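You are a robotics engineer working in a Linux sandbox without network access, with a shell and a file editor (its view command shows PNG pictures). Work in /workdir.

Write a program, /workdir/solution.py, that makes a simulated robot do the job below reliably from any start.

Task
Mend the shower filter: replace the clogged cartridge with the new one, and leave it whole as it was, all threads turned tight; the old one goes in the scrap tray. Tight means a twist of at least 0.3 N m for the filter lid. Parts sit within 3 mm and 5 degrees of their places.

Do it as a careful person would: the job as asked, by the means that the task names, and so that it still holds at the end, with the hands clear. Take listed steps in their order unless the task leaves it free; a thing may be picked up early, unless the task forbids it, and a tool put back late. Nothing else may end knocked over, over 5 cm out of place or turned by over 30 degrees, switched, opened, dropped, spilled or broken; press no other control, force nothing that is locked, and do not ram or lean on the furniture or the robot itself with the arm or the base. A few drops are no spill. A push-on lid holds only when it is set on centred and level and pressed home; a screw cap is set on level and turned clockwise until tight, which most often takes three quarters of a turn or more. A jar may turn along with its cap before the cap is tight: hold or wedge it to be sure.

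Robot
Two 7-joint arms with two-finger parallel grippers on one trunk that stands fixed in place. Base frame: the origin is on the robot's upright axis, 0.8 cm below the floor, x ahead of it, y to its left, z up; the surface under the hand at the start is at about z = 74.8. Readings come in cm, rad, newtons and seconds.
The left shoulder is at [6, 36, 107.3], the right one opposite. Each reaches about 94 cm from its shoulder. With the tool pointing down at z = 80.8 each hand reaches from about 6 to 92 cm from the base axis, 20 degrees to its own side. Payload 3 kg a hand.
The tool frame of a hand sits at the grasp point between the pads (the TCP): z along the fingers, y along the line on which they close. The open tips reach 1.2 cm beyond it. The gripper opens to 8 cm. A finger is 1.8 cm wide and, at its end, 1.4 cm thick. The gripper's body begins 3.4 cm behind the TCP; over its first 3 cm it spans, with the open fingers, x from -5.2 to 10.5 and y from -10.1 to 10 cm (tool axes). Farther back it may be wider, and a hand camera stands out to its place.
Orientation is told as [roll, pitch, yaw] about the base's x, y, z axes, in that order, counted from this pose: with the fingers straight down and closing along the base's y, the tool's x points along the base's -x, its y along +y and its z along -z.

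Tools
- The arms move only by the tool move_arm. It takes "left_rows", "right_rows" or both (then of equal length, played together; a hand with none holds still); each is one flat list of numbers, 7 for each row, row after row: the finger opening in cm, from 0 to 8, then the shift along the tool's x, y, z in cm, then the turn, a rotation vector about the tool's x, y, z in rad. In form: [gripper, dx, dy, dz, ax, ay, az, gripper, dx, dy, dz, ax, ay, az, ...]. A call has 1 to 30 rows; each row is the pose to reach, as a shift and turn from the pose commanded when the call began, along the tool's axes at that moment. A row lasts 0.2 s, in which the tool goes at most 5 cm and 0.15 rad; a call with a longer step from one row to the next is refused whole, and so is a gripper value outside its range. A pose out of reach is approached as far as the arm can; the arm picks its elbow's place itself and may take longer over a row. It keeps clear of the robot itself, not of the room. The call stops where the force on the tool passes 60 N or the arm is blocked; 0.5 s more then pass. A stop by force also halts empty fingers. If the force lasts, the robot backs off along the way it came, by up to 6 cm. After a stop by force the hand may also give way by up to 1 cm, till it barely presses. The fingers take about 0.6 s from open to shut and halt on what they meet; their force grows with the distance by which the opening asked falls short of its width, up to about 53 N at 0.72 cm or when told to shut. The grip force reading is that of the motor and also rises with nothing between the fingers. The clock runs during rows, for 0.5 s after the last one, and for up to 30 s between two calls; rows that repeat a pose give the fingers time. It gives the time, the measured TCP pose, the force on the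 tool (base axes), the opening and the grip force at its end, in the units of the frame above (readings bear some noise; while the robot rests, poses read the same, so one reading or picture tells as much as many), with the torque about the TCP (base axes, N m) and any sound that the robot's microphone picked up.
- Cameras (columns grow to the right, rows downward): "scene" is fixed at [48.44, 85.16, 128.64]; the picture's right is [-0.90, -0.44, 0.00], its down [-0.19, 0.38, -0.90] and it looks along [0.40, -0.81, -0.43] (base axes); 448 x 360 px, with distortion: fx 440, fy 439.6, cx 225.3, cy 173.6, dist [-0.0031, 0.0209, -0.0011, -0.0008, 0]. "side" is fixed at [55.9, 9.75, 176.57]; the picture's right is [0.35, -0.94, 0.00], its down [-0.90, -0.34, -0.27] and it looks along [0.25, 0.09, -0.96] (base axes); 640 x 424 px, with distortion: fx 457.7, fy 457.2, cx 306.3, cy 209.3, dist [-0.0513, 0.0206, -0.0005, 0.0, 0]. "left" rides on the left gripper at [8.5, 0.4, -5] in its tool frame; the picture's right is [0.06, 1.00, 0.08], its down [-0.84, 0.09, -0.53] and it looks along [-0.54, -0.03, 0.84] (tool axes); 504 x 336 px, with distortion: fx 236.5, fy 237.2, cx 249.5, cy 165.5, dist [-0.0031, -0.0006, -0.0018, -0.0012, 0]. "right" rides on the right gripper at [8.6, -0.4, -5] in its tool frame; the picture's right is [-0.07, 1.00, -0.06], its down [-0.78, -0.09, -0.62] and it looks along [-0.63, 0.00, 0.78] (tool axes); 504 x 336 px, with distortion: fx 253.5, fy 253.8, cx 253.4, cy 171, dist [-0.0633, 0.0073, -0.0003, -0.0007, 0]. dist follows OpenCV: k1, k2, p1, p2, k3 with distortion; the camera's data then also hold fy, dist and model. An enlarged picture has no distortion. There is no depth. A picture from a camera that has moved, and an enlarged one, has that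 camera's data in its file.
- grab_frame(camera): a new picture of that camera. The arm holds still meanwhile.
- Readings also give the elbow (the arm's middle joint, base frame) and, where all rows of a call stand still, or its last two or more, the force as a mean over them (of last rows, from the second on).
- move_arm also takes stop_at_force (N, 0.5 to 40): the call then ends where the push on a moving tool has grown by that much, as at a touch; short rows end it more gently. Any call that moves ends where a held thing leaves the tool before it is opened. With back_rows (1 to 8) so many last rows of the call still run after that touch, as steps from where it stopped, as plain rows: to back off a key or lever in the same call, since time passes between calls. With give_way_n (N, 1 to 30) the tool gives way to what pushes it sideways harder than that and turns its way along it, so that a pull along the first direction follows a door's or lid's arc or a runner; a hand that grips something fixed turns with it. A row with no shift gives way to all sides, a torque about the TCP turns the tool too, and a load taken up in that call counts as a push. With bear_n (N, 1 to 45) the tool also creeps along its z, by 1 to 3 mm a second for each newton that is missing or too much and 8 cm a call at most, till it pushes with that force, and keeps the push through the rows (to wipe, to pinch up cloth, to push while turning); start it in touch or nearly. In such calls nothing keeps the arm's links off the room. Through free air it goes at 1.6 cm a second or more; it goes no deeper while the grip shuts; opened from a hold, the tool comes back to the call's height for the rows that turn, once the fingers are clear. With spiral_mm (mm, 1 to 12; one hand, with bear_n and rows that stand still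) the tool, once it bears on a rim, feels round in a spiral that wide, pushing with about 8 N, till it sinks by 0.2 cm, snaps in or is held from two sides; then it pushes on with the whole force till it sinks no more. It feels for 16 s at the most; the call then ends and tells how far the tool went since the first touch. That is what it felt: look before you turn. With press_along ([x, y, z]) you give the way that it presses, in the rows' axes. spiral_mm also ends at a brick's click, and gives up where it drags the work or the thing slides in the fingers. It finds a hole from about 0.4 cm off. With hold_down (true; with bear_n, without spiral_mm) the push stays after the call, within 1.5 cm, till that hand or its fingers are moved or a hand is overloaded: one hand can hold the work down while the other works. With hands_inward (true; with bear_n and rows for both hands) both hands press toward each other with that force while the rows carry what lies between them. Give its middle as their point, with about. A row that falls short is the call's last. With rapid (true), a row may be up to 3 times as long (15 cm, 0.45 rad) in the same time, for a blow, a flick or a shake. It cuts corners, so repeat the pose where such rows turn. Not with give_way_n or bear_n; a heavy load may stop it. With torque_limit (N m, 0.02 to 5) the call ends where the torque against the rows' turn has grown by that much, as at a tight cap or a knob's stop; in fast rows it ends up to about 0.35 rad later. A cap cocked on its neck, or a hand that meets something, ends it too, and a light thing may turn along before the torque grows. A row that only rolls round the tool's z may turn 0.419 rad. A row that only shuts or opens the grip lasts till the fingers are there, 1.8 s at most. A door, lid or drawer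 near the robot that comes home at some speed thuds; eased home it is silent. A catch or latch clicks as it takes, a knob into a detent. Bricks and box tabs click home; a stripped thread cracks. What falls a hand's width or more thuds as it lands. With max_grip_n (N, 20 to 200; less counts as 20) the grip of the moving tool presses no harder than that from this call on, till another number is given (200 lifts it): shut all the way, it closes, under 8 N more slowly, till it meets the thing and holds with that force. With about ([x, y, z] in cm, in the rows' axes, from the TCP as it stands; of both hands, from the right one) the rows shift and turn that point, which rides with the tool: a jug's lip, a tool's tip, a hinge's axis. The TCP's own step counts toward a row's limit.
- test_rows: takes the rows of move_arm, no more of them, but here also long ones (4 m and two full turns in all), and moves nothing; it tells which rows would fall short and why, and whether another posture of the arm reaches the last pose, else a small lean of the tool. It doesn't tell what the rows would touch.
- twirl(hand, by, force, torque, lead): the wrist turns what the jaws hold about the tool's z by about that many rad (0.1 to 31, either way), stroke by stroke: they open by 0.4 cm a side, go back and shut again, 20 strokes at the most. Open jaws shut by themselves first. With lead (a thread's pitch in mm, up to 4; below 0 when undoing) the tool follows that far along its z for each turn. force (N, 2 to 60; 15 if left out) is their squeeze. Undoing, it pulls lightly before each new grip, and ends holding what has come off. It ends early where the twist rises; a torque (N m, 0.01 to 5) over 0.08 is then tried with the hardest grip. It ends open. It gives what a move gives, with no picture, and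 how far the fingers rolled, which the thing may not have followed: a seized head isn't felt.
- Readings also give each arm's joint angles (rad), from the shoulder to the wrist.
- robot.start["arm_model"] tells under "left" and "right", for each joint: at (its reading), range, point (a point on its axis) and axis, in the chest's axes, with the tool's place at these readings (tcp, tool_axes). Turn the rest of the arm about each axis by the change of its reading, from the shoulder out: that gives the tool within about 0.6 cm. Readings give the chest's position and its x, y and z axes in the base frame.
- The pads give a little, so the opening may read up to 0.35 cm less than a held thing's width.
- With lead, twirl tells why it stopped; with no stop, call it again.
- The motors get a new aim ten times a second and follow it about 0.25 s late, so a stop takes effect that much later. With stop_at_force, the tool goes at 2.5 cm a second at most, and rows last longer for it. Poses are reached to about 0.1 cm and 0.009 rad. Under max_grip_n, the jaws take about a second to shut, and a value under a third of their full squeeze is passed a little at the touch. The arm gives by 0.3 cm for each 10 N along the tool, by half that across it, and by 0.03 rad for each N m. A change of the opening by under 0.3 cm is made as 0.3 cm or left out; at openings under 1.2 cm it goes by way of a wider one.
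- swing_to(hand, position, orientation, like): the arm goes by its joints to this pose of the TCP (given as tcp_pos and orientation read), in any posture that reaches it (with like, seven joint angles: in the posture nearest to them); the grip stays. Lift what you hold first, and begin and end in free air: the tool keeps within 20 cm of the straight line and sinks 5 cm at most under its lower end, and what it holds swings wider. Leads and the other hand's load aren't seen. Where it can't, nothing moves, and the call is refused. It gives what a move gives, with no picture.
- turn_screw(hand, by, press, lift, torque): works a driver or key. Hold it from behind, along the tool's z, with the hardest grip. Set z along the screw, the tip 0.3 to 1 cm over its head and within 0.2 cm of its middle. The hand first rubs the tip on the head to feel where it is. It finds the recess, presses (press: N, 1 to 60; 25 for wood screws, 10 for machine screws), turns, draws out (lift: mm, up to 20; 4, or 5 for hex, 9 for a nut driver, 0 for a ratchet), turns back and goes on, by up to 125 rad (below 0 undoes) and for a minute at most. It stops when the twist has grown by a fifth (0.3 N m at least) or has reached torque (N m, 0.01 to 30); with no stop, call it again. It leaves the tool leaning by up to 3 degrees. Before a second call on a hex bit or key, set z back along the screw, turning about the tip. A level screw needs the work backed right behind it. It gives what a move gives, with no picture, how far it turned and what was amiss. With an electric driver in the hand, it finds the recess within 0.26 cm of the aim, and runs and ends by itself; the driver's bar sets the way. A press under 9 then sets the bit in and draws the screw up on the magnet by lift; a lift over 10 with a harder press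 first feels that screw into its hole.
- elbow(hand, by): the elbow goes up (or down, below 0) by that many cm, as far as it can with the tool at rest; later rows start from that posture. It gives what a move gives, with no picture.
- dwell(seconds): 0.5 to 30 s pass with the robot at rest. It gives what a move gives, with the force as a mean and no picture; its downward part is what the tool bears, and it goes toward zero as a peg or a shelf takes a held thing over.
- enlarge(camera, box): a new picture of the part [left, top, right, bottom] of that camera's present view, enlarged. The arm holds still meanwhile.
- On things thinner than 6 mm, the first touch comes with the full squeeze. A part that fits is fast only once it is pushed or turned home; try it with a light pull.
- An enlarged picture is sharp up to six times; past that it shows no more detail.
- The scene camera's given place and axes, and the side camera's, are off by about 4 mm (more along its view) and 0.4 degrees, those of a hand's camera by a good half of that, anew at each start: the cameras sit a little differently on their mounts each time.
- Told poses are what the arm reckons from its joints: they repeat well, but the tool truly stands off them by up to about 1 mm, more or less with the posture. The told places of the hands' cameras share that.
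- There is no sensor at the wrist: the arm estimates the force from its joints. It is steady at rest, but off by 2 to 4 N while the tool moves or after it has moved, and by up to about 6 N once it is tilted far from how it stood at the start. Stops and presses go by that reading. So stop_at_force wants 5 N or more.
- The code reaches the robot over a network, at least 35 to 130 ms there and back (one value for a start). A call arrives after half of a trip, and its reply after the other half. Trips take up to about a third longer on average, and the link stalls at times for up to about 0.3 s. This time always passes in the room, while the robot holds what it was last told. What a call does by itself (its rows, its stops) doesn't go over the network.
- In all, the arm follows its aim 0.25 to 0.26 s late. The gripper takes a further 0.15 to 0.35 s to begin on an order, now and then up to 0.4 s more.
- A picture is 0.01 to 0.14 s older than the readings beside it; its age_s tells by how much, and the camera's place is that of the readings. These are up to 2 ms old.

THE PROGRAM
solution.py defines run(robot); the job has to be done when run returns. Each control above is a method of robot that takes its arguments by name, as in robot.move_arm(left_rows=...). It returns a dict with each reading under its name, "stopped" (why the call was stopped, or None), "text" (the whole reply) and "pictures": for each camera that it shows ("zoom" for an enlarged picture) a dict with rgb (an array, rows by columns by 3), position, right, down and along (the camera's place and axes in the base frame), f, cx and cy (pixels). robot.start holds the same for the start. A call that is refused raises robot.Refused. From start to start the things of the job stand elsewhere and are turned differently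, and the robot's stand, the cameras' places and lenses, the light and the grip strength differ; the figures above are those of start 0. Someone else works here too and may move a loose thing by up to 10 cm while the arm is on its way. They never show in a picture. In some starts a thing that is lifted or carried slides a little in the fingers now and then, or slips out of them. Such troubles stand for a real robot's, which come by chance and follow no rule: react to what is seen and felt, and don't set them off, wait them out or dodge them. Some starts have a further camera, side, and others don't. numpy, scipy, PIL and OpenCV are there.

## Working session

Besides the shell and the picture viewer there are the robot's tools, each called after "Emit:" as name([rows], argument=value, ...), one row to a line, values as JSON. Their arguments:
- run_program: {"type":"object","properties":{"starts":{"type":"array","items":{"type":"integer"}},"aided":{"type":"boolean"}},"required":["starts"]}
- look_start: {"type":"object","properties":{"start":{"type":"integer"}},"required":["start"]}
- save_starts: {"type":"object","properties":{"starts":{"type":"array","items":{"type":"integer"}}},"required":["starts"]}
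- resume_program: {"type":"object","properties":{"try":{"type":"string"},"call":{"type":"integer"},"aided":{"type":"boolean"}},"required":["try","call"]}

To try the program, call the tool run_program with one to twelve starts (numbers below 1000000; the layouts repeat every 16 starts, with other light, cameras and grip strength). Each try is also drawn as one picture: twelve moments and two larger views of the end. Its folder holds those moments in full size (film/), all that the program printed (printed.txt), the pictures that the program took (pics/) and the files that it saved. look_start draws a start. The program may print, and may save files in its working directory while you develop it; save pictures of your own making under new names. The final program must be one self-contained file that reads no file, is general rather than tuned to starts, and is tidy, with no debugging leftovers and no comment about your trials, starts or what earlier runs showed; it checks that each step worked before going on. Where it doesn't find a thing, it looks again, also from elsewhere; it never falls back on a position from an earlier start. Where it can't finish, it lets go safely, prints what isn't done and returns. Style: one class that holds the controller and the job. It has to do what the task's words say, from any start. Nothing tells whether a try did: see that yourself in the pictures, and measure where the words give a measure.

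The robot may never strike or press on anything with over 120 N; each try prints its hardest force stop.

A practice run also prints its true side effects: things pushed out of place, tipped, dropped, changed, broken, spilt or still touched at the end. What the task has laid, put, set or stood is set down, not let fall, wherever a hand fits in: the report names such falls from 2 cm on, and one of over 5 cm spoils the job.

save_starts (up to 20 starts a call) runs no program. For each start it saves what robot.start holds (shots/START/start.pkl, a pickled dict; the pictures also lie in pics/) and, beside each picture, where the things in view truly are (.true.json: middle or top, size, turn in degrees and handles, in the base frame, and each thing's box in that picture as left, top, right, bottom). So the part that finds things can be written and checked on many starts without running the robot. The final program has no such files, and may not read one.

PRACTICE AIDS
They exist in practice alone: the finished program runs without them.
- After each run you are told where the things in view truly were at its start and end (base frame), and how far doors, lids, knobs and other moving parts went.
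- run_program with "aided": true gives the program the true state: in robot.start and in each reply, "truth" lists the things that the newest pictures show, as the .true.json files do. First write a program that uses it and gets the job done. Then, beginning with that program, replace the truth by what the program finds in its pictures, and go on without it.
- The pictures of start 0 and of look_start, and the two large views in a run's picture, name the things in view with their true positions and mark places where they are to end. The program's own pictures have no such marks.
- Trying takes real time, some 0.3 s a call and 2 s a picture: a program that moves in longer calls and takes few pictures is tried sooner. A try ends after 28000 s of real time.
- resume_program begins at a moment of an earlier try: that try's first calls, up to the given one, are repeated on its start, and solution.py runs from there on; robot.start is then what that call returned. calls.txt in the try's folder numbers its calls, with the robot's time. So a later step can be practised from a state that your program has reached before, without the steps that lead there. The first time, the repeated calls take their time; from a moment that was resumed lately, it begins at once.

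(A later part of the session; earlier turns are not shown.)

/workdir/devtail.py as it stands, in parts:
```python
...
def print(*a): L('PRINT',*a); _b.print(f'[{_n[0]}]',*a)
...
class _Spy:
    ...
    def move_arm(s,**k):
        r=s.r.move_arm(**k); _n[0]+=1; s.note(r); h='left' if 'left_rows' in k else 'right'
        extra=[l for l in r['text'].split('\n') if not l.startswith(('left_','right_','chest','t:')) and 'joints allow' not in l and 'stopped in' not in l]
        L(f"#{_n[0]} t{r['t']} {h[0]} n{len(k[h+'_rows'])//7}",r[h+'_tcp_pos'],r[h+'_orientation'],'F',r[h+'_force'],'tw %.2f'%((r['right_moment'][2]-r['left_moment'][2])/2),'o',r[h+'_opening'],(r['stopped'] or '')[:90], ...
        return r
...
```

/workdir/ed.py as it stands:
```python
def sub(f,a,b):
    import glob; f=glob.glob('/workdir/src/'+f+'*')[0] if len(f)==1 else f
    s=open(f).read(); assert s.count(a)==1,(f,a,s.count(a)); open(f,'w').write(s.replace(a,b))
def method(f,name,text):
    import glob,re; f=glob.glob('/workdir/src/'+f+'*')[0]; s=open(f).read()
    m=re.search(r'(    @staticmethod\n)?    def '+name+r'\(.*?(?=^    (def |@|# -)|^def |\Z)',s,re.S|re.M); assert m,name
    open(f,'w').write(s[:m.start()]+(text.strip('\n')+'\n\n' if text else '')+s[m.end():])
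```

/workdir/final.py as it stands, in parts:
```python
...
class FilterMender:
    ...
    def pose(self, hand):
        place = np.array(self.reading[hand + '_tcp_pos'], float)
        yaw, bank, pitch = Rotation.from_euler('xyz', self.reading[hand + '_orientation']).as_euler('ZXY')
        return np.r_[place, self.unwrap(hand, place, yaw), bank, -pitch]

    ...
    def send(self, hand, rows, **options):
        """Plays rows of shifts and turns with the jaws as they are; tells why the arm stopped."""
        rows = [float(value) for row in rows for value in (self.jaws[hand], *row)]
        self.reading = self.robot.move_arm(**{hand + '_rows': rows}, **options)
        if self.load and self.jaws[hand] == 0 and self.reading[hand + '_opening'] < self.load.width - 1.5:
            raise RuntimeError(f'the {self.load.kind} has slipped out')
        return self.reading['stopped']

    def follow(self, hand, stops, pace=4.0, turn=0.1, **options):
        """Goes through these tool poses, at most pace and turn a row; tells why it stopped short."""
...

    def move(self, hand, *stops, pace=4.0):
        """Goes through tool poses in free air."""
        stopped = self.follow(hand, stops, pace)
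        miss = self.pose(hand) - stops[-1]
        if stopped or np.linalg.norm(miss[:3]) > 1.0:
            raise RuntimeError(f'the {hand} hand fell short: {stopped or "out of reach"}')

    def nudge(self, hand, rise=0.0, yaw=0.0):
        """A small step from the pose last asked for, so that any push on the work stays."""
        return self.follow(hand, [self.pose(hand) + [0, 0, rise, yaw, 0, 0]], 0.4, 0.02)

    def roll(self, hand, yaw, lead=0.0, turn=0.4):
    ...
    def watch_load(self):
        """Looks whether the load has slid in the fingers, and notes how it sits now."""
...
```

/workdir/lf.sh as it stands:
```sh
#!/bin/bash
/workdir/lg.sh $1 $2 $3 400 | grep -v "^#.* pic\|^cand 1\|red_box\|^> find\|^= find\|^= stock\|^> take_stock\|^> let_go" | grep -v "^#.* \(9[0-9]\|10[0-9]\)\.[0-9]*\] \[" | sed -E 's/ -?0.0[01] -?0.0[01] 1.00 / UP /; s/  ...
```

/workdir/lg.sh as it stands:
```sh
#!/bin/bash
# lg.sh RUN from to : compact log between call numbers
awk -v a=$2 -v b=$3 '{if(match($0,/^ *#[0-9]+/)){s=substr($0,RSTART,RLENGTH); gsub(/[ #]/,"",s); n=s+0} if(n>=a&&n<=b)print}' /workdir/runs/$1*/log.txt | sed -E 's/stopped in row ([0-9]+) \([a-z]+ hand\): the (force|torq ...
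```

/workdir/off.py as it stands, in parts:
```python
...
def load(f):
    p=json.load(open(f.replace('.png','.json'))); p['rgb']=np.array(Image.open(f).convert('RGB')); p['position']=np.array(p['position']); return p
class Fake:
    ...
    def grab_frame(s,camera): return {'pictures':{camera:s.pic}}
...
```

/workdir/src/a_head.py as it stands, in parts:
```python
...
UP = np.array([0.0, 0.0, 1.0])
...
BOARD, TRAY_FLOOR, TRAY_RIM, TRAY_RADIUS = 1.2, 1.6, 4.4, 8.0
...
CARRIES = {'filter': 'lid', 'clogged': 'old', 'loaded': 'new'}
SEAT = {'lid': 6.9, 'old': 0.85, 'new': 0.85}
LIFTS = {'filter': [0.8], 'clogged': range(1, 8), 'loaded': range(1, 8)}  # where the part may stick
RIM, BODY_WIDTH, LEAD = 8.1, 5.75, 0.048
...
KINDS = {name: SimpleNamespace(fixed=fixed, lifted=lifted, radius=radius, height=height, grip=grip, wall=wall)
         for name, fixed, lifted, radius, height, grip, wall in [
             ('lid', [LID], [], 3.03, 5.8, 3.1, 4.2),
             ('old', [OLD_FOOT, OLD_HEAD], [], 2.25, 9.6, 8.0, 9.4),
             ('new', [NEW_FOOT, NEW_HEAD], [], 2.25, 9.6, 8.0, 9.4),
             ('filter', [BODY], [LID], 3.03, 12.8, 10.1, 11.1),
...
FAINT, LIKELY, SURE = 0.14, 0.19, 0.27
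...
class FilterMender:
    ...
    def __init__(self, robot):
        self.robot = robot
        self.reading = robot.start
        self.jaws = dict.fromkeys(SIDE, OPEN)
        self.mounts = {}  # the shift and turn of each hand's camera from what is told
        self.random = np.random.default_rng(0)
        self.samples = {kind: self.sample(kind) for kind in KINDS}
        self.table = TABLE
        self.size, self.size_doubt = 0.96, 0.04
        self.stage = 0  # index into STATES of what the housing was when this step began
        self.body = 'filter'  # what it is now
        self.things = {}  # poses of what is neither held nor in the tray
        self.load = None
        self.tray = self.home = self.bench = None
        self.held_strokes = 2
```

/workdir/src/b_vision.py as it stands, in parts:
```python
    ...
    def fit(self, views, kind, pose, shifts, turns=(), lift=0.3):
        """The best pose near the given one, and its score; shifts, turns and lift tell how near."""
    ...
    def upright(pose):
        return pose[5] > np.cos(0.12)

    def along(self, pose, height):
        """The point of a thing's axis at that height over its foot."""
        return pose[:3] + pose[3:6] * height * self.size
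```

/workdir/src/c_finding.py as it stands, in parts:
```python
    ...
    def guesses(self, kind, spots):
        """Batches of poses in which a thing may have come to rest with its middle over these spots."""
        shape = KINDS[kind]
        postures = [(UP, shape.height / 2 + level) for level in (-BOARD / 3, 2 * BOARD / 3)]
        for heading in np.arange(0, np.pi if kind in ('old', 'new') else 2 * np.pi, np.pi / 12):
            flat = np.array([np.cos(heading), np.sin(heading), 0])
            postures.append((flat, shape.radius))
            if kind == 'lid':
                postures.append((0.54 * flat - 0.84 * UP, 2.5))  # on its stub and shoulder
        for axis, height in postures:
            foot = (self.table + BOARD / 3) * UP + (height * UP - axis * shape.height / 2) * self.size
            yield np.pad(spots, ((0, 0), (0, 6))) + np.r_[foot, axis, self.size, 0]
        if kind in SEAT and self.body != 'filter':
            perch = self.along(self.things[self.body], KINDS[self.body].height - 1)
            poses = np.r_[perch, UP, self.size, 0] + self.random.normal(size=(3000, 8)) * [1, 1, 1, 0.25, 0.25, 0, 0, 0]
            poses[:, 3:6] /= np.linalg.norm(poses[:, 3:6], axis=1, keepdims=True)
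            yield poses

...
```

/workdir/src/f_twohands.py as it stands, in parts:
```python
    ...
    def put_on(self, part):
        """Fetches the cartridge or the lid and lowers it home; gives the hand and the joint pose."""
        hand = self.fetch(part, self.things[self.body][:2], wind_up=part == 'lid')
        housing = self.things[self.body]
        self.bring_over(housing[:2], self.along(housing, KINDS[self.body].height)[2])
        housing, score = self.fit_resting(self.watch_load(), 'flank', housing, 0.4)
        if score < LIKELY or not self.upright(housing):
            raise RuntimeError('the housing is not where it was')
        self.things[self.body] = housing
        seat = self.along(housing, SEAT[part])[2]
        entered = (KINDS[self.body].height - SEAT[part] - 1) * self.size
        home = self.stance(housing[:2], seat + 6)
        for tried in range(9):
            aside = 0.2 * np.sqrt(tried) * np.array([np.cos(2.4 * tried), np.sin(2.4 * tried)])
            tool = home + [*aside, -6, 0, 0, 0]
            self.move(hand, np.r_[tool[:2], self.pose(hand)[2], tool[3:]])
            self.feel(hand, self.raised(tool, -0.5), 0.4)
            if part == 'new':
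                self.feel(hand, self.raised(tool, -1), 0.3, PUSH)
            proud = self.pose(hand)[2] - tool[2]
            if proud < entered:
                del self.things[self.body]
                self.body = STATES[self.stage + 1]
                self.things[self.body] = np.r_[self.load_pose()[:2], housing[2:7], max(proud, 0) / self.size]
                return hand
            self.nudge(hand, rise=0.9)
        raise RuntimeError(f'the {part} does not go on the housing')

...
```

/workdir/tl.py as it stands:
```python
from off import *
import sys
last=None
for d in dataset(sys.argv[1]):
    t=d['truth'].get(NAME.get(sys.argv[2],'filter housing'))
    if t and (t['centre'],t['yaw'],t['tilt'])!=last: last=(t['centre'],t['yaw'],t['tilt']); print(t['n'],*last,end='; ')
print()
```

```bash
cd /workdir && ./lf.sh 023_start13 231 312 170; python3 tl.py 023_start13 h
```

```text
= fit filter ([66.16 0.00 75.66 UP 1.04 0.17],0.30) T [66.0 0.3] foot 74.5 tilt 0 yaw 5.0 |  foot 82.8 yaw -131.0
= fit filter ([66.07 -0.03 75.66 0.02 -0.00 1.00 1.04 0.13],0.32) T [66.0 0.3] foot 74.5 tilt 0 yaw 5.0 |  foot 82.8 yaw -131.0
PRINT While setting down: something is in the way under the filter.
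#232 r n3 [66.18 -0.03 86.33] [0.007 -0.002 0.48] F [-1.5 -0.6 0.1] tw 0.11 o 6.21 
#233 r n20 [66.19 0.0 86.34] [0.007 -0.003 0.48] F [0.6 -0.5 -0.3] tw 0.09 o 6.21 STOP2 force
#234 r n24 [66.21 -0.02 86.34] [0.007 -0.004 0.478] F [-0.2 -1.4 0.0] tw -0.00 o 6.21 STOP4 force
#235 r n3 [66.13 -0.03 86.3] [0.007 -0.004 0.478] F [-0.6 -0.4 0.2] tw 0.04 o 8.0 
cand 2 filter 0.49 [65.9  0.3 81.2] 0| 0.09 [68.7 -3.2 77.4] 89| 0.08 [65.5 -1.7 79.1] 102|
cand 2 clogged 0.12 [66.   0.3 80. ] 0| 0.08 [66.1  0.4 80. ] 0| 0.06 [63.8  2.4 78. ] 96|
cand 2 new 0.49 [80.1 28.  80.7] 0| 0.11 [79.9 24.1 77.4] 94| 0.11 [79.6 23.5 77.7] 89|
> open_filter
= rest filter ([65.95 0.42 74.54 UP 1.04 0.00],0.50) T [66.0 0.3] foot 74.5 tilt 0 yaw 5.0 |  foot 81.6 yaw -131.0
#255 r n1 [66.0 0.34 89.61] [-0.002 0.0 -1.052] F [0.0 -2.2 0.1] tw 0.12 o 8.0 
#256 r n10 [65.95 0.48 84.99] [-0.003 0.0 -1.052] F [-0.1 -0.6 1.0] tw 0.10 o 8.0 
= rest filter ([65.96 0.43 74.54 UP 1.04 0.00],0.46) T [66.0 0.3] foot 74.5 tilt 0 yaw 5.0 |  foot 81.6 yaw -131.0
#258 r n3 [65.95 0.47 85.0] [0.004 0.0 -1.052] F [-0.3 -0.8 0.0] tw 0.18 o 6.24 
> spin_lid right 1 inf
#259 r n2 [65.99 0.5 84.99] [0.004 0.0 -1.052] F [-3.4 -3.1 10.7] tw 0.17 o 6.24 
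#260 r n20 [65.97 0.5 85.0] [0.007 0.002 -2.538] F [-1.0 1.6 7.9] tw 0.14 o 6.24 
#261 r n1 [65.96 0.51 85.0] [0.007 0.0 -2.539] F [-0.4 0.4 1.2] tw 0.15 o 6.24 
#262 r n3 [65.96 0.49 84.99] [0.002 0.002 -2.539] F [0.1 -0.3 0.4] tw 0.08 o 8.0 
#263 r n12 [65.94 0.47 85.01] [0.007 0.0 -1.058] F [0.8 -0.9 0.3] tw 0.12 o 8.0 
#264 r n1 [65.95 0.49 85.03] [-0.002 0.0 -1.05] F [-0.4 -1.6 0.3] tw 0.11 o 8.0 
#265 r n3 [65.95 0.48 85.03] [0.0 0.0 -1.05] F [-0.2 -1.9 0.2] tw 0.08 o 6.24 
#266 r n2 [65.98 0.5 85.02] [0.0 0.0 -1.05] F [-4.0 -4.0 11.0] tw 0.07 o 6.24 
#267 r n20 [66.05 0.47 85.03] [0.005 -0.002 -2.541] F [0.3 0.3 7.8] tw 0.12 o 6.24 
#268 r n1 [65.93 0.43 85.03] [0.004 -0.002 -2.532] F [-0.1 0.8 2.2] tw 0.08 o 6.24 
= spin_lid 0.02
= rest filter ([66.08 0.53 74.54 UP 1.04 0.03],0.49) T [66.0 0.5] foot 74.5 tilt 0 yaw 165.0 |  foot 81.6 yaw 59.0
> lift
#270 r n5 [65.92 0.47 89.66] [0.005 -0.003 -2.532] F [0.9 -0.3 -3.0] tw 0.07 o 6.21 
= fit lid ([66.04 0.53 86.47 UP 1.04 0.00],0.37) T [65.9 0.6] foot 86.3 tilt 0 yaw 59.0
= fit lid ([66.04 0.53 86.47 UP 1.04 0.00],0.37) T [65.9 0.6] foot 86.3 tilt 0 yaw 59.0
= fit flank ([65.99 0.52 74.60 UP 1.04 0.00],0.25) T [65.9 0.6] foot 78.1 tilt 0 yaw 165.0
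= fit flank ([66.09 0.59 78.70 UP 1.04 0.00],0.37) T [65.9 0.6] foot 78.1 tilt 0 yaw 165.0
PRINT Setback: the lid is still on its thread.
#272 r n3 [65.91 0.51 89.72] [0.005 -0.003 -2.532] F [0.5 0.0 -0.6] tw 0.01 o 6.21 
#273 r n3 [65.91 0.51 89.72] [0.005 -0.003 -2.532] F [0.3 0.0 -0.6] tw 0.00 o 6.21 
#274 r n24 [65.93 0.49 88.53] [0.004 -0.003 -2.532] F [-0.1 -0.5 1.0] tw 0.00 o 6.21 STOP4 force
#275 r n24 [65.97 0.53 88.52] [0.005 0.004 -2.534] F [0.2 -0.6 0.7] tw 0.12 o 6.21 STOP4 force
#276 r n3 [65.94 0.45 88.53] [0.003 -0.005 -2.534] F [0.2 -0.6 0.9] tw 0.07 o 8.0 
cand 2 filter 0.13 [63.8 -3.4 77. ] 81| 0.06 [67.5  1.2 81.2] 0| 0.06 [63.8  2.4 77.8] 88|
cand 2 clogged 0.46 [67.5  1.2 80. ] 0| 0.11 [66.6  2.2 78.5] 98| 0.10 [67.8 -2.  79.1] 89|
cand 2 lid 0.47 [59.8 -3.5 77.3] 146| 0.27 [60.6 -3.6 77.7] 147| 0.25 [60.9 -3.7 77.2] 103|
cand 2 new 0.49 [80.1 28.  80.7] 0| 0.13 [78.6 27.6 80.2] 18| 0.12 [83.1 28.3 78.6] 100|
> open_filter
> take lid [63.19 -20.00] False
#301 r n15 [59.75 -3.57 83.09] [0.001 -0.451 0.269] F [-1.6 -0.5 -0.7] tw 0.10 o 8.0 
= rest lid ([61.29 -3.10 79.88 -0.51 -0.14 -0.85 1.04 0.00],0.65) T [59.8 -3.4] foot 72.6 tilt 147 yaw 176.0
#303 r n1 [59.65 -3.51 81.72] [0.001 -0.451 0.269] F [-0.5 -1.1 -0.7] tw 0.09 o 8.0 
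#304 r n10 [59.71 -3.61 78.11] [0.002 -0.449 0.269] F [-1.0 -1.1 -0.6] tw 0.17 o 8.0 STOP10 force
#305 r n5 [59.61 -3.49 78.06] [0.002 -0.449 0.267] F [0.2 -1.8 -0.9] tw 0.12 o 8.0 STOP4 force
PRINT Setback: the fingers met something over the lid.
5 [79.2, 7.5, 79.9] -95.0 0; 30 [79.2, 7.5, 80.3] -95.0 0; 32 [65.3, 0.4, 79.9] -94.0 9; 37 [63.4, 0.3, 78.7] -85.0 0; 92 [63.5, 0.3, 78.7] -85.0 0; 140 [63.5, 0.5, 78.7] 2.0 0; 151 [63.6, 0.5, 78.7] 3.0 0; 173 [63.5, 0.5, 79.4] 3.0 0; 175 [60.5, -7.6, 78.7] 5.0 0; 217 [60.5, -7.7, 79.2] 5.0 0; 219 [66.3, 0.1, 79.6] 5.0 1; 223 [66.0, 0.3, 78.7] 5.0 0; 269 [66.0, 0.5, 78.7] 165.0 0; 271 [65.9, 0.6, 82.2] 165.0 0; 281 [67.5, 1.3, 78.7] 173.0 0; 
```

```bash
cd /workdir && ./lg.sh 023_start9 262 272 200; ./lg.sh 023_start9 291 296 200 | grep -v cand; echo; ./lf.sh 023_start4 88 102 170; python3 - <<'E'
import json,glob
for s in range(16):
    f=glob.glob(f'/workdir/shots/{s}/pics/*scene*.true.json')
    if not f: continue
    d=json.load(open(f[0])); d=d if isinstance(d,list) else d.get('things',d)
    if s==0: print([t['name'] for t in d])
    print(s,[(t['name'][:8],t.get('centre'),t.get('size'),t.get('yaw')) for t in d if t['name'] in('filter housing',) or 'board' in t['name'] or 'mat' in t['name']])
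E
```

```text
#262 t556.0 l n9 [68.37 1.72 88.0] [0.0 0.004 -0.506] F [0.3 0.4 0.1] tw 0.02 o 7.97 
#263 pic left
= fit_resting loaded ([68.41 1.76 73.26 UP 0.98 0.00],0.51) truth@263 [68.4 1.7] foot 73.3 tilt 0 yaw -2.0 | part@263 foot 74.1 yaw -170.0
#264 t558.0 l n3 [68.39 1.76 88.04] [0.0 0.002 -0.504] F [0.1 0.4 0.2] tw 0.03 o 0.0 
#265 t558.8 l n1 [68.39 1.76 88.04] [0.0 0.002 -0.504] F [0.1 0.4 0.2] tw 0.03 o 0.0 
#266 t562.3 l n15 [68.48 1.71 84.64] [0.0 0.002 -0.504] F [0.4 -0.2 0.4] tw 0.05 o 0.0 STOP15 force
#267 t563.6 l n5 [68.49 1.76 84.64] [0.0 -0.003 -0.499] F [1.1 -0.2 0.3] tw 0.07 o 0.0 STOP4 force
#268 t567.1 l n13 [68.8 1.62 84.62] [0.002 -0.005 -0.499] F [0.5 1.2 4.2] tw 0.03 o 0.0 STOP13 force
#269 t570.3 l n13 [68.81 1.61 84.61] [0.002 -0.009 -0.499] F [-3.2 4.6 40.1] tw 0.07 o 0.0 
#270 t571.5 l n3 [68.0 1.92 85.51] [-0.006 0.007 -0.51] F [0.0 0.1 -0.4] tw 0.16 o 0.0 
PRINT Setback: the left hand fell short: out of reach.
> let_go
#271 t573.2 l n3 [68.0 1.92 85.53] [-0.005 0.005 -0.508] F [0.0 0.0 -0.2] tw 0.15 o 8.0 
#272 t576.6 l n14 [62.01 30.86 104.42] [0.002 0.003 0.004] F [0.1 0.0 0.6] tw 0.09 o 8.0 
> take_stock
#291 t619.8 l n1 [67.95 1.85 88.26] [-0.002 -0.002 -0.503] F [-0.7 0.4 0.2] tw 0.04 o 0.0 
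#292 t623.5 l n16 [67.98 1.84 84.65] [-0.002 -0.002 -0.503] F [-0.1 -0.4 0.9] tw -0.02 o 0.0 STOP16 force
#293 t624.8 l n5 [67.97 1.81 84.65] [0.0 0.004 -0.508] F [0.8 -0.2 0.9] tw 0.02 o 0.0 STOP4 force
#294 t628.0 l n13 [68.27 1.64 84.63] [0.002 -0.006 -0.508] F [-5.9 4.9 38.8] tw 0.07 o 0.0 
#295 t629.2 l n3 [67.68 2.01 85.75] [-0.005 0.007 -0.499] F [1.2 0.1 -0.7] tw 0.12 o 0.0 
PRINT Setback: the left hand fell short: out of reach.
> let_go
#296 t631.0 l n3 [67.68 2.01 85.78] [-0.005 0.007 -0.499] F [0.9 0.0 -0.5] tw 0.12 o 8.0 

#88 r n20 [65.43 0.09 85.02] [0.004 0.002 -2.536] F [-2.5 -1.1 11.9] tw -0.06 o 6.04 
#89 r n2 [65.32 0.12 85.04] [0.002 0.004 -2.534] F [-0.2 -1.6 1.3] tw -0.02 o 6.04 
#90 r n3 [65.32 0.1 85.0] [-0.005 0.003 -2.534] F [-1.3 0.1 -0.6] tw -0.04 o 8.02 
#91 r n13 [65.35 0.16 85.04] [0.0 0.007 -1.058] F [-2.8 -0.7 0.2] tw -0.15 o 8.02 
#92 r n1 [65.34 0.17 85.07] [0.0 -0.002 -1.051] F [-0.3 -0.4 1.8] tw -0.09 o 8.02 
#93 r n3 [65.37 0.17 85.13] [0.0 -0.002 -1.051] F [-1.0 1.1 5.1] tw -0.11 o 6.0 
#94 r n2 [65.39 0.21 85.11] [-0.004 -0.004 -1.053] F [-2.8 0.8 15.7] tw -0.08 o 6.0 
#95 r n20 [65.28 0.5 85.25] [-0.023 0.002 -2.534] F [-4.9 5.7 13.5] tw -0.03 o 6.0 
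#96 r n2 [65.22 0.3 85.29] [-0.007 0.005 -2.534] F [-2.0 2.5 2.5] tw -0.11 o 6.0 
#97 r n3 [65.31 0.14 85.2] [0.001 0.004 -2.534] F [-0.7 0.3 1.6] tw -0.09 o 8.02 
#98 r n13 [65.34 0.12 85.17] [0.002 -0.005 -1.051] F [-0.6 -0.3 1.9] tw 0.01 o 8.02 
#99 r n1 [65.35 0.11 85.18] [0.002 0.003 -1.049] F [-1.8 -0.1 0.9] tw -0.00 o 8.02 
#100 r n3 [65.35 0.13 85.17] [0.004 0.003 -1.054] F [-2.4 -1.1 1.3] tw 0.01 o 0.0 
PRINT Setback: the right hand has no proper grip.
#101 r n3 [65.35 0.14 85.18] [0.004 0.003 -1.054] F [-2.6 -1.0 1.4] tw -0.01 o 8.02 
['new cartridge', 'filter lid', 'scrap tray', 'scrap tray', 'filter housing']
0 [('filter h', [78.9, 15.1, 80.1], [5.8, 5.8, 8.1], -74.0)]
1 [('filter h', [80.3, 11.2, 79.3], [5.7, 5.7, 7.9], -101.0), ('shower f', [82.5, 10.3, 74.8], [52.4, 11.2, 1.2], -87.0)]
2 [('filter h', [80.1, 5.9, 79.9], [5.5, 5.5, 7.6], -106.0)]
3 [('filter h', [80.3, 14.0, 79.1], [5.2, 5.2, 7.2], -85.0)]
4 [('filter h', [80.3, 11.8, 79.6], [5.8, 5.8, 8.1], -76.0), ('shower f', [81.3, 14.1, 75.0], [47.6, 11.3, 1.1], -83.0)]
5 [('filter h', [79.2, 4.7, 78.6], [6.0, 6.0, 8.3], -91.0)]
6 []
7 [('filter h', [77.9, 3.7, 78.6], [5.6, 5.6, 7.7], -88.0)]
8 []
9 []
10 []
11 []
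12 [('filter h', [79.7, 14.2, 80.1], [5.8, 5.8, 8.0], -74.0)]
13 [('filter h', [79.2, 7.5, 79.9], [6.0, 6.0, 8.4], -95.0)]
14 [('filter h', [77.9, 11.1, 78.8], [5.5, 5.5, 7.7], -71.0)]
15 [('filter h', [78.8, -2.4, 79.6], [5.4, 5.4, 7.6], -107.0)]
```

```bash
cd /workdir && sed -n '84,101p' runs/023_start4/calls.txt | cut -c1-150; ./lf.sh 023_start4 74 88 150; python3 tl.py 023_start4 h | cut -c1-400; python3 tl.py 023_start4 lid | cut -c1-400
cat > solution.py <<'E'
def run(robot):
    r=robot.grab_frame(camera='scene')
    for t in r['truth']: print(t['name'],t.get('centre'),t.get('tilt'),t.get('yaw'),t.get('foot_top_z'))
    r=robot.move_arm(right_rows=[8,0,0,0,0,0,0]*3)
    r=robot.grab_frame(camera='scene')
    for t in r['truth']: print(t['name'],t.get('centre'),t.get('tilt'),t.get('yaw'),t.get('foot_top_z'))
    robot.grab_frame(camera='right')
    raise SystemExit
E
```

```text
84 195.5 s move_arm
85 195.6 s grab_frame
86 197.8 s move_arm
87 198.8 s move_arm
88 203.4 s move_arm
89 204.4 s move_arm
90 205.9 s move_arm
91 209.1 s move_arm
92 209.9 s move_arm
93 211.5 s move_arm
94 212.4 s move_arm
95 217.0 s move_arm
96 218.0 s move_arm
97 219.6 s move_arm
98 222.9 s move_arm
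99 223.7 s move_arm
100 225.7 s move_arm
101 227.5 s move_arm
#74 r n6 [68.03 -5.73 89.2] [0.005 -0.916 2.016] F [-3.4 -0.3 0.7] tw -0.01 o 7.98 
> leave_housing
#75 l n3 [65.36 0.51 79.48] [0.042 1.426 1.611] F [-0.7 -0.1 0.5] tw -0.01 o 8.02 
#76 l n6 [65.32 8.0 80.51] [-0.04 1.428 1.53] F [-1.5 -0.8 1.1] tw 0.04 o 8.02 
= rest filter ([65.34 0.08 74.51 UP 1.00 0.14],0.40) T [65.3 0.1] foot 74.4 tilt 0 yaw -76.0 |  foot 81.5 yaw 117.0
= rest filter ([65.33 0.11 74.51 UP 1.00 0.00],0.55) T [65.3 0.1] foot 74.4 tilt 0 yaw -76.0 |  foot 81.5 yaw 117.0
#83 r n1 [65.31 0.15 89.2] [-0.002 -0.003 -1.053] F [-2.0 -0.5 1.8] tw -0.04 o 7.98 
#84 r n9 [65.38 0.11 84.74] [0.004 0.005 -1.059] F [-1.9 0.2 1.6] tw 0.00 o 7.98 
= rest filter ([65.34 0.14 74.51 UP 1.00 0.05],0.46) T [65.3 0.1] foot 74.4 tilt 0 yaw -76.0 |  foot 81.5 yaw 117.0
#86 r n3 [65.35 0.13 84.78] [0.005 0.005 -1.059] F [-1.9 0.7 0.4] tw -0.02 o 6.04 
> spin_lid right 1 inf
#87 r n2 [65.37 0.15 84.77] [0.004 0.005 -1.059] F [-5.5 -1.2 12.0] tw -0.03 o 6.04 
#88 r n20 [65.43 0.09 85.02] [0.004 0.002 -2.536] F [-2.5 -1.1 11.9] tw -0.06 o 6.04 
5 [80.3, 11.8, 79.6] -76.0 0; 30 [80.2, 11.8, 80.3] -76.0 0; 32 [65.5, 0.1, 80.9] -76.0 0; 37 [65.5, 0.1, 78.5] -76.0 0; 77 [65.3, 0.1, 78.5] -76.0 0; 105 [69.6, -8.7, 77.4] 0.0 89; 129 [69.5, -8.3, 79.0] -1.0 89; 133 [62.0, -12.7, 81.6] -113.0 14; 138 [61.7, -11.8, 78.5] -112.0 0; 174 [61.7, -11.8, 78.5] -105.0 1; 182 [60.4, -11.3, 78.5] -55.0 0; 
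5 [80.3, 11.8, 85.5] 15.0 0; 30 [80.2, 11.7, 86.2] 15.0 0; 32 [65.5, 0.1, 86.8] 15.0 0; 37 [65.5, 0.1, 84.3] 15.0 0; 77 [65.3, 0.1, 84.4] 117.0 0; 105 [69.5, -15.1, 77.5] 1.0 89; 129 [69.3, -14.7, 79.1] 0.0 89; 133 [62.6, -14.2, 87.9] -93.0 14; 138 [61.7, -11.8, 84.9] -92.0 0; 174 [61.6, -11.8, 85.3] 97.0 0; 182 [70.3, -22.1, 77.5] -129.0 90; 276 [70.2, -22.2, 77.5] -129.0 90; 279 [70.3, -22.1, 79
```

Emit:
resume_program(try="023_start4", call=96, aided=true)

```text
start 4: the program ran to its end; ended at 220 s after 4 calls; force stops 0; side effects: filter housing was pushed out of place; picture: runs/024_start4/film.png
truly, at the start (base frame, cm): new cartridge middle [75.3, 31.4, 80.3], turned -102.0 degrees; filter lid middle [80.3, 11.8, 85.5], turned 15.0 degrees; scrap tray top [83.8, -3.6, 75.9], turned 97.0 degrees; scrap tray middle [83.8, -3.6, 77.0], turned 97.0 degrees; filter housing middle [80.3, 11.8, 79.6], turned -76.0 degrees; shower filter kit board middle [81.3, 14.1, 75.0], turned -83.0 degrees
truly, at the end (base frame, cm): new cartridge middle [75.3, 31.4, 80.3], turned -102.0 degrees; filter lid middle [64.6, -0.6, 84.9], turned -146.0 degrees; scrap tray top [83.8, -3.6, 75.9], turned 97.0 degrees; filter housing middle [64.6, -0.6, 78.5], turned -178.0 degrees; scrap tray middle [83.8, -3.6, 77.0], turned 97.0 degrees; shower filter kit board middle [81.3, 14.1, 75.0], turned -83.0 degrees; filter leaflet middle [104.0, 18.4, 87.7], turned -98.0 degrees
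new cartridge [75.3, 31.4, 80.3] 0 -102.0 [75.6, 85.1]
filter lid [64.4, -0.4, 85.0] 1 -146.0 [82.0, 88.0]
scrap tray None None 97.0 None
filter housing [64.5, -0.5, 78.6] 1 -178.0 [74.4, 82.7]
scrap tray [83.8, -3.6, 77.0] 0 97.0 [75.6, 78.4]
shower filter kit board [81.3, 14.1, 75.0] 0 -83.0 [74.4, 75.6]
filter leaflet [104.0, 18.4, 87.7] 0 -98.0 [74.4, 101.0]
new cartridge [75.3, 31.4, 80.3] 0 -102.0 [75.6, 85.1]
filter lid [64.6, -0.6, 84.9] 0 -146.0 [82.0, 87.8]
scrap tray None None 97.0 None
filter housing [64.6, -0.6, 78.5] 0 -178.0 [74.4, 82.6]
scrap tray [83.8, -3.6, 77.0] 0 97.0 [75.6, 78.4]
shower filter kit board [81.3, 14.1, 75.0] 0 -83.0 [74.4, 75.6]
filter leaflet [104.0, 18.4, 87.7] 0 -98.0 [74.4, 101.0]
```

```bash
cd /workdir && cp -r src src_023 && python3 - <<'E'
from ed import *
method('b','fit_resting','''
    @staticmethod
    def postures(kind, heading):
        """The ways in which a thing rests on a flat top, as its axis and the height of its middle."""
        flat = np.array([np.cos(heading), np.sin(heading), 0])
        postures = [(UP, KINDS[kind].height / 2), (flat, KINDS[kind].radius)]
        return postures + [(0.5426 * flat - 0.84 * UP, 2.68)] * (kind == 'lid')  # on its stub and shoulder

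    def rests(self, kind, pose):
        """The poses near that one in which a thing rests flat on the table, the board or the tray."""
        half = KINDS[kind].height / 2
        middle = self.along(pose, half)
        levels = [0] if any(np.linalg.norm(middle[:2] - spot) < 3.5 for spot in self.bare) else [0, BOARD, TRAY_FLOOR]
        rests = []
        for (axis, height), level in product(self.postures(kind, np.arctan2(pose[4], pose[3])), levels):
            drop = middle[2] - self.table - level - height * self.size
            if abs(drop) < 1.5 and (self.upright(pose) if axis is UP else axis @ pose[3:6] > np.cos(0.3)):
                for lift in {pose[7], max(pose[7] + drop, 0) if kind in CARRIES and abs(drop) > 0.5 else pose[7]}:
                    rests.append((abs(drop), np.r_[middle - drop * UP - axis * half * self.size, axis, pose[6], lift]))
        return rests

    def fit_resting(self, views, kind, pose, doubt):
        """Fits a thing at rest: flat on what bears it, unless the pictures clearly say otherwise."""
        shifts = np.diag([doubt, doubt, 0.4])
        free, score = self.fit(views, kind, pose, shifts, 0.08 * null_space([pose[3:6]]).T)
        fits = [(score - (0.22 / len(views) if self.rests(kind, free) else 0.08), free, score)]
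        for drop, start in self.rests(kind, pose) or self.rests(kind, free):
            flat, score = self.fit(views, kind, start, shifts[:2], [0.08 * UP])
            fits.append((score - 0.07 * np.sqrt(drop), flat, score))
        return max(fits, key=lambda fit: fit[0])[1:]
''')
sub('c','''        postures = [(UP, shape.height / 2 + level) for level in (-BOARD / 3, 2 * BOARD / 3)]
        for heading in np.arange(0, np.pi if kind in ('old', 'new') else 2 * np.pi, np.pi / 12):
            flat = np.array([np.cos(heading), np.sin(heading), 0])
            postures.append((flat, shape.radius))
            if kind == 'lid':
                postures.append((0.54 * flat - 0.84 * UP, 2.5))  # on its stub and shoulder
''','''        postures = [(UP, shape.height / 2 + level) for level in (-BOARD / 3, 2 * BOARD / 3)]
        for heading in np.arange(0, np.pi if kind in ('old', 'new') else 2 * np.pi, np.pi / 12):
            postures += self.postures(kind, heading)[1:]
''')
sub('a',"        self.load = None\n","        self.bare = []  # places where the table itself has been felt\n        self.load = None\n")
sub('a',"LIFTS = {'filter': [0.8]","LIFTS = {'filter': [1]")
# motion
sub('d','''        if self.load and self.jaws[hand] == 0 and self.reading[hand + '_opening'] < self.load.width - 1.5:
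            raise RuntimeError(f'the {self.load.kind} has slipped out')
        return self.reading['stopped']
''','''        load, stopped = self.load, self.reading['stopped']
        if load and load.hand == hand:
            if 'left the tool' in (stopped or '') or self.reading[hand + '_opening'] < load.width - 1.5:
                self.load = None
                raise RuntimeError(f'the {load.kind} has slipped out')
        return stopped
''')
method('d','move','''
    def move(self, hand, *stops, pace=4.0):
        """Goes through tool poses in free air. An arm that was pressing on something needs a second go."""
        for way in (stops, stops[-1:]):
            stopped = self.follow(hand, way, pace)
            if stopped:
                break
            if np.linalg.norm((self.pose(hand) - stops[-1])[:3]) < 1.0:
                return
        raise RuntimeError(f'the {hand} hand fell short: {stopped or "out of reach"}')
''')
sub('f','''        housing, score = self.fit_resting(self.watch_load(), 'flank', housing, 0.4)
        if score < LIKELY or not self.upright(housing):
''','''        housing, score = self.fit(self.watch_load(), 'flank', housing, 0.4 * np.eye(3)[:2])
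        if score < LIKELY:
''')
E
grep -h "flank" runs/02[23]*/log.txt | cut -c1-140 | head -60
```

```text
 = fit flank ([64.56 0.16 75.02 0.00 0.00 1.00 1.01 0.00],0.64) truth@107 [64.5, 0.1] foot 74.8 tilt 0 yaw -31.0
 = fit flank ([64.58 0.18 77.33 0.00 0.00 1.00 1.01 0.00],0.36) truth@107 [64.5, 0.1] foot 74.8 tilt 0 yaw -31.0
  = fit_resting flank ([64.49 0.12 74.82 0.00 0.00 1.00 1.01 0.00],0.50) truth@157 [64.5, 0.2] foot 74.8 tilt 0 yaw -31.0
  = fit_resting flank ([64.37 0.17 74.82 0.00 0.00 1.00 1.01 0.63],0.63) truth@190 [64.3, 0.2] foot 74.8 tilt 0 yaw -31.0
 = fit flank ([65.95 -0.07 75.15 0.00 0.00 1.00 0.93 0.00],0.57) truth@115 [65.9, 0.0] foot 74.9 tilt 0 yaw 6.0
 = fit flank ([65.95 -0.08 77.28 0.00 0.00 1.00 0.93 0.00],0.32) truth@115 [65.9, 0.0] foot 74.9 tilt 0 yaw 6.0
  = fit_resting flank ([65.89 -0.21 74.94 0.00 0.00 1.00 0.93 0.00],0.43) truth@165 [65.9, 0.0] foot 74.9 tilt 0 yaw 6.0
  = fit_resting flank ([66.24 -0.23 74.94 0.00 0.00 1.00 0.93 0.05],0.54) truth@221 [66.3, -0.2] foot 74.9 tilt 0 yaw 5.0
 = fit flank ([65.92 -0.05 74.25 0.00 0.00 1.00 0.88 0.00],0.64) truth@114 [66.0, 0.0] foot 74.3 tilt 0 yaw -42.0
 = fit flank ([65.94 -0.04 76.34 0.00 0.00 1.00 0.88 0.00],0.33) truth@114 [66.0, 0.0] foot 74.3 tilt 0 yaw -42.0
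  = fit_resting flank ([68.56 1.68 74.03 -0.42 -0.15 0.89 0.88 0.00],0.62) truth@164 [64.6, 1.0] foot 74.3 tilt 0 yaw -23.0
  = fit_resting flank ([64.62 0.98 74.30 0.00 0.00 1.00 0.88 0.00],0.56) truth@204 [64.6, 1.0] foot 74.3 tilt 0 yaw -23.0
  = fit_resting flank ([64.46 0.95 74.30 0.00 0.00 1.00 0.88 0.66],0.60) truth@238 [64.5, 1.0] foot 74.3 tilt 0 yaw -23.0
 = fit flank ([64.05 1.50 74.54 0.00 0.00 1.00 1.01 0.00],0.57) truth@122 [64.0, 1.4] foot 74.4 tilt 0 yaw -44.0
 = fit flank ([63.44 0.96 78.21 0.00 0.00 1.00 1.01 0.00],0.21) truth@122 [64.0, 1.4] foot 74.4 tilt 0 yaw -44.0
 = fit flank ([64.44 0.21 73.52 0.00 0.00 1.00 1.02 0.00],0.64) truth@108 [64.3, 0.2] foot 73.3 tilt 0 yaw -74.0
 = fit flank ([64.50 0.25 76.09 0.00 0.00 1.00 1.02 0.00],0.36) truth@108 [64.3, 0.2] foot 73.3 tilt 0 yaw -74.0
  = fit_resting flank ([64.34 0.18 73.42 0.00 0.00 1.00 1.02 0.00],0.54) truth@158 [64.3, 0.2] foot 73.3 tilt 0 yaw -73.0
  = fit_resting flank ([64.75 -0.16 73.42 0.00 0.00 1.00 1.02 -0.10],0.68) truth@244 [64.7, -0.2] foot 73.3 tilt 0 yaw -74.0
 = fit flank ([66.39 -0.05 73.46 0.00 0.00 1.00 0.89 0.00],0.58) truth@111 [66.3, -0.1] foot 73.4 tilt 0 yaw -64.0
 = fit flank ([67.01 0.14 76.30 0.00 0.00 1.00 0.89 0.00],0.27) truth@111 [66.3, -0.1] foot 73.4 tilt 0 yaw -64.0
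  = fit_resting flank ([66.43 -0.06 73.44 0.00 0.00 1.00 0.89 0.00],0.41) truth@162 [66.4, -0.1] foot 73.4 tilt 0 yaw -64.0
  = fit_resting flank ([66.57 -0.13 73.44 0.00 0.00 1.00 0.89 0.80],0.52) truth@195 [66.5, -0.2] foot 73.4 tilt 0 yaw -63.0
 = fit flank ([64.77 -0.04 74.40 0.00 0.00 1.00 1.02 0.00],0.58) truth@114 [64.7, -0.1] foot 74.5 tilt 0 yaw 21.0
 = fit flank ([64.67 -0.08 78.75 0.00 0.00 1.00 1.02 0.00],0.21) truth@114 [64.7, -0.1] foot 74.5 tilt 0 yaw 21.0
  = fit_resting flank ([64.55 -0.15 74.53 0.00 0.00 1.00 1.02 0.00],0.49) truth@165 [64.6, -0.1] foot 74.5 tilt 0 yaw 22.0
  = fit_resting flank ([65.00 -0.25 74.53 0.00 0.00 1.00 1.02 0.00],0.53) truth@197 [64.9, -0.3] foot 74.5 tilt 0 yaw 22.0
 = fit flank ([64.65 -0.08 74.93 0.00 0.00 1.00 0.99 0.00],0.54) truth@118 [64.6, -0.1] foot 74.8 tilt 0 yaw 0.0
 = fit flank ([64.38 -0.39 78.40 0.00 0.00 1.00 0.99 0.00],0.22) truth@118 [64.6, -0.1] foot 74.8 tilt 0 yaw 0.0
  = fit_resting flank ([64.47 0.04 74.75 0.14 0.01 0.99 0.99 0.00],0.40) truth@169 [64.6, -0.1] foot 74.8 tilt 0 yaw 0.0
  = fit_resting flank ([64.52 -0.05 74.88 0.00 0.00 1.00 0.99 0.00],0.48) truth@209 [64.6, -0.1] foot 74.8 tilt 0 yaw 0.0
  = fit_resting flank ([64.70 -0.14 74.88 0.00 0.00 1.00 0.99 0.61],0.52) truth@242 [64.7, -0.1] foot 74.8 tilt 0 yaw 0.0
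 = fit flank ([65.99 0.52 74.60 0.00 0.00 1.00 1.04 0.00],0.25) truth@271 [65.9, 0.6] foot 78.1 tilt 0 yaw 165.0
 = fit flank ([66.09 0.59 78.70 0.00 0.00 1.00 1.04 0.00],0.37) truth@271 [65.9, 0.6] foot 78.1 tilt 0 yaw 165.0
 = fit flank ([64.75 0.01 73.66 0.00 0.00 1.00 1.01 0.00],0.66) truth@121 [64.6, 0.0] foot 73.3 tilt 0 yaw -68.0
 = fit flank ([64.83 0.07 76.17 0.00 0.00 1.00 1.01 0.00],0.34) truth@121 [64.6, 0.0] foot 73.3 tilt 0 yaw -68.0
  = fit_resting flank ([64.75 -0.02 73.42 0.00 0.00 1.00 1.01 0.00],0.51) truth@172 [64.6, 0.0] foot 73.3 tilt 0 yaw -68.0
  = fit_resting flank ([64.75 -0.23 73.42 0.00 0.00 1.00 1.01 0.14],0.67) truth@240 [64.7, -0.2] foot 73.3 tilt 0 yaw -69.0
 = fit flank ([65.39 0.07 75.06 0.00 0.00 1.00 1.01 0.00],0.61) truth@121 [65.4, 0.0] foot 74.9 tilt 0 yaw -65.0
 = fit flank ([65.61 0.12 77.73 0.00 0.00 1.00 1.01 0.00],0.29) truth@121 [65.4, 0.0] foot 74.9 tilt 0 yaw -65.0
  = fit_resting flank ([65.32 -0.01 74.92 0.00 0.00 1.00 1.01 0.00],0.46) truth@172 [65.3, 0.0] foot 74.9 tilt 0 yaw -65.0
  = fit_resting flank ([65.16 0.06 74.92 0.00 0.00 1.00 1.01 0.49],0.60) truth@205 [65.2, 0.0] foot 74.9 tilt 0 yaw -65.0
 = fit flank ([63.79 0.09 73.69 0.00 0.00 1.00 0.96 0.00],0.58) truth@114 [63.8, 0.1] foot 73.5 tilt 0 yaw -65.0
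 = fit flank ([63.87 0.14 76.41 0.00 0.00 1.00 0.96 0.00],0.29) truth@114 [63.8, 0.1] foot 73.5 tilt 0 yaw -65.0
  = fit_resting flank ([66.13 0.65 74.52 -0.23 -0.07 0.97 0.96 0.00],0.41) truth@165 [63.7, 0.1] foot 73.5 tilt 0 yaw -65.0
  = fit_resting flank ([63.61 0.09 73.65 0.00 0.00 1.00 0.96 0.00],0.51) truth@241 [63.7, 0.1] foot 73.5 tilt 0 yaw -65.0
  = fit_resting flank ([63.67 0.17 73.65 0.00 0.00 1.00 0.96 0.00],0.55) truth@337 [63.6, 0.2] foot 73.5 tilt 0 yaw -65.0
 = fit flank ([66.88 -8.07 73.41 0.00 0.00 1.00 0.98 0.00],0.63) truth@137 [66.9, -8.1] foot 73.3 tilt 0 yaw -3.0
 = fit flank ([67.14 -8.02 76.26 0.00 0.00 1.00 0.98 0.00],0.24) truth@137 [66.9, -8.1] foot 73.3 tilt 0 yaw -3.0
  = fit_resting flank ([68.40 1.91 73.26 0.00 0.00 1.00 0.98 0.00],0.53) truth@252 [68.5, 1.9] foot 73.3 tilt 0 yaw -2.0
  = fit_resting flank ([67.97 1.76 73.26 0.00 0.00 1.00 0.98 0.18],0.57) truth@335 [68.0, 1.8] foot 73.3 tilt 0 yaw -2.0
```

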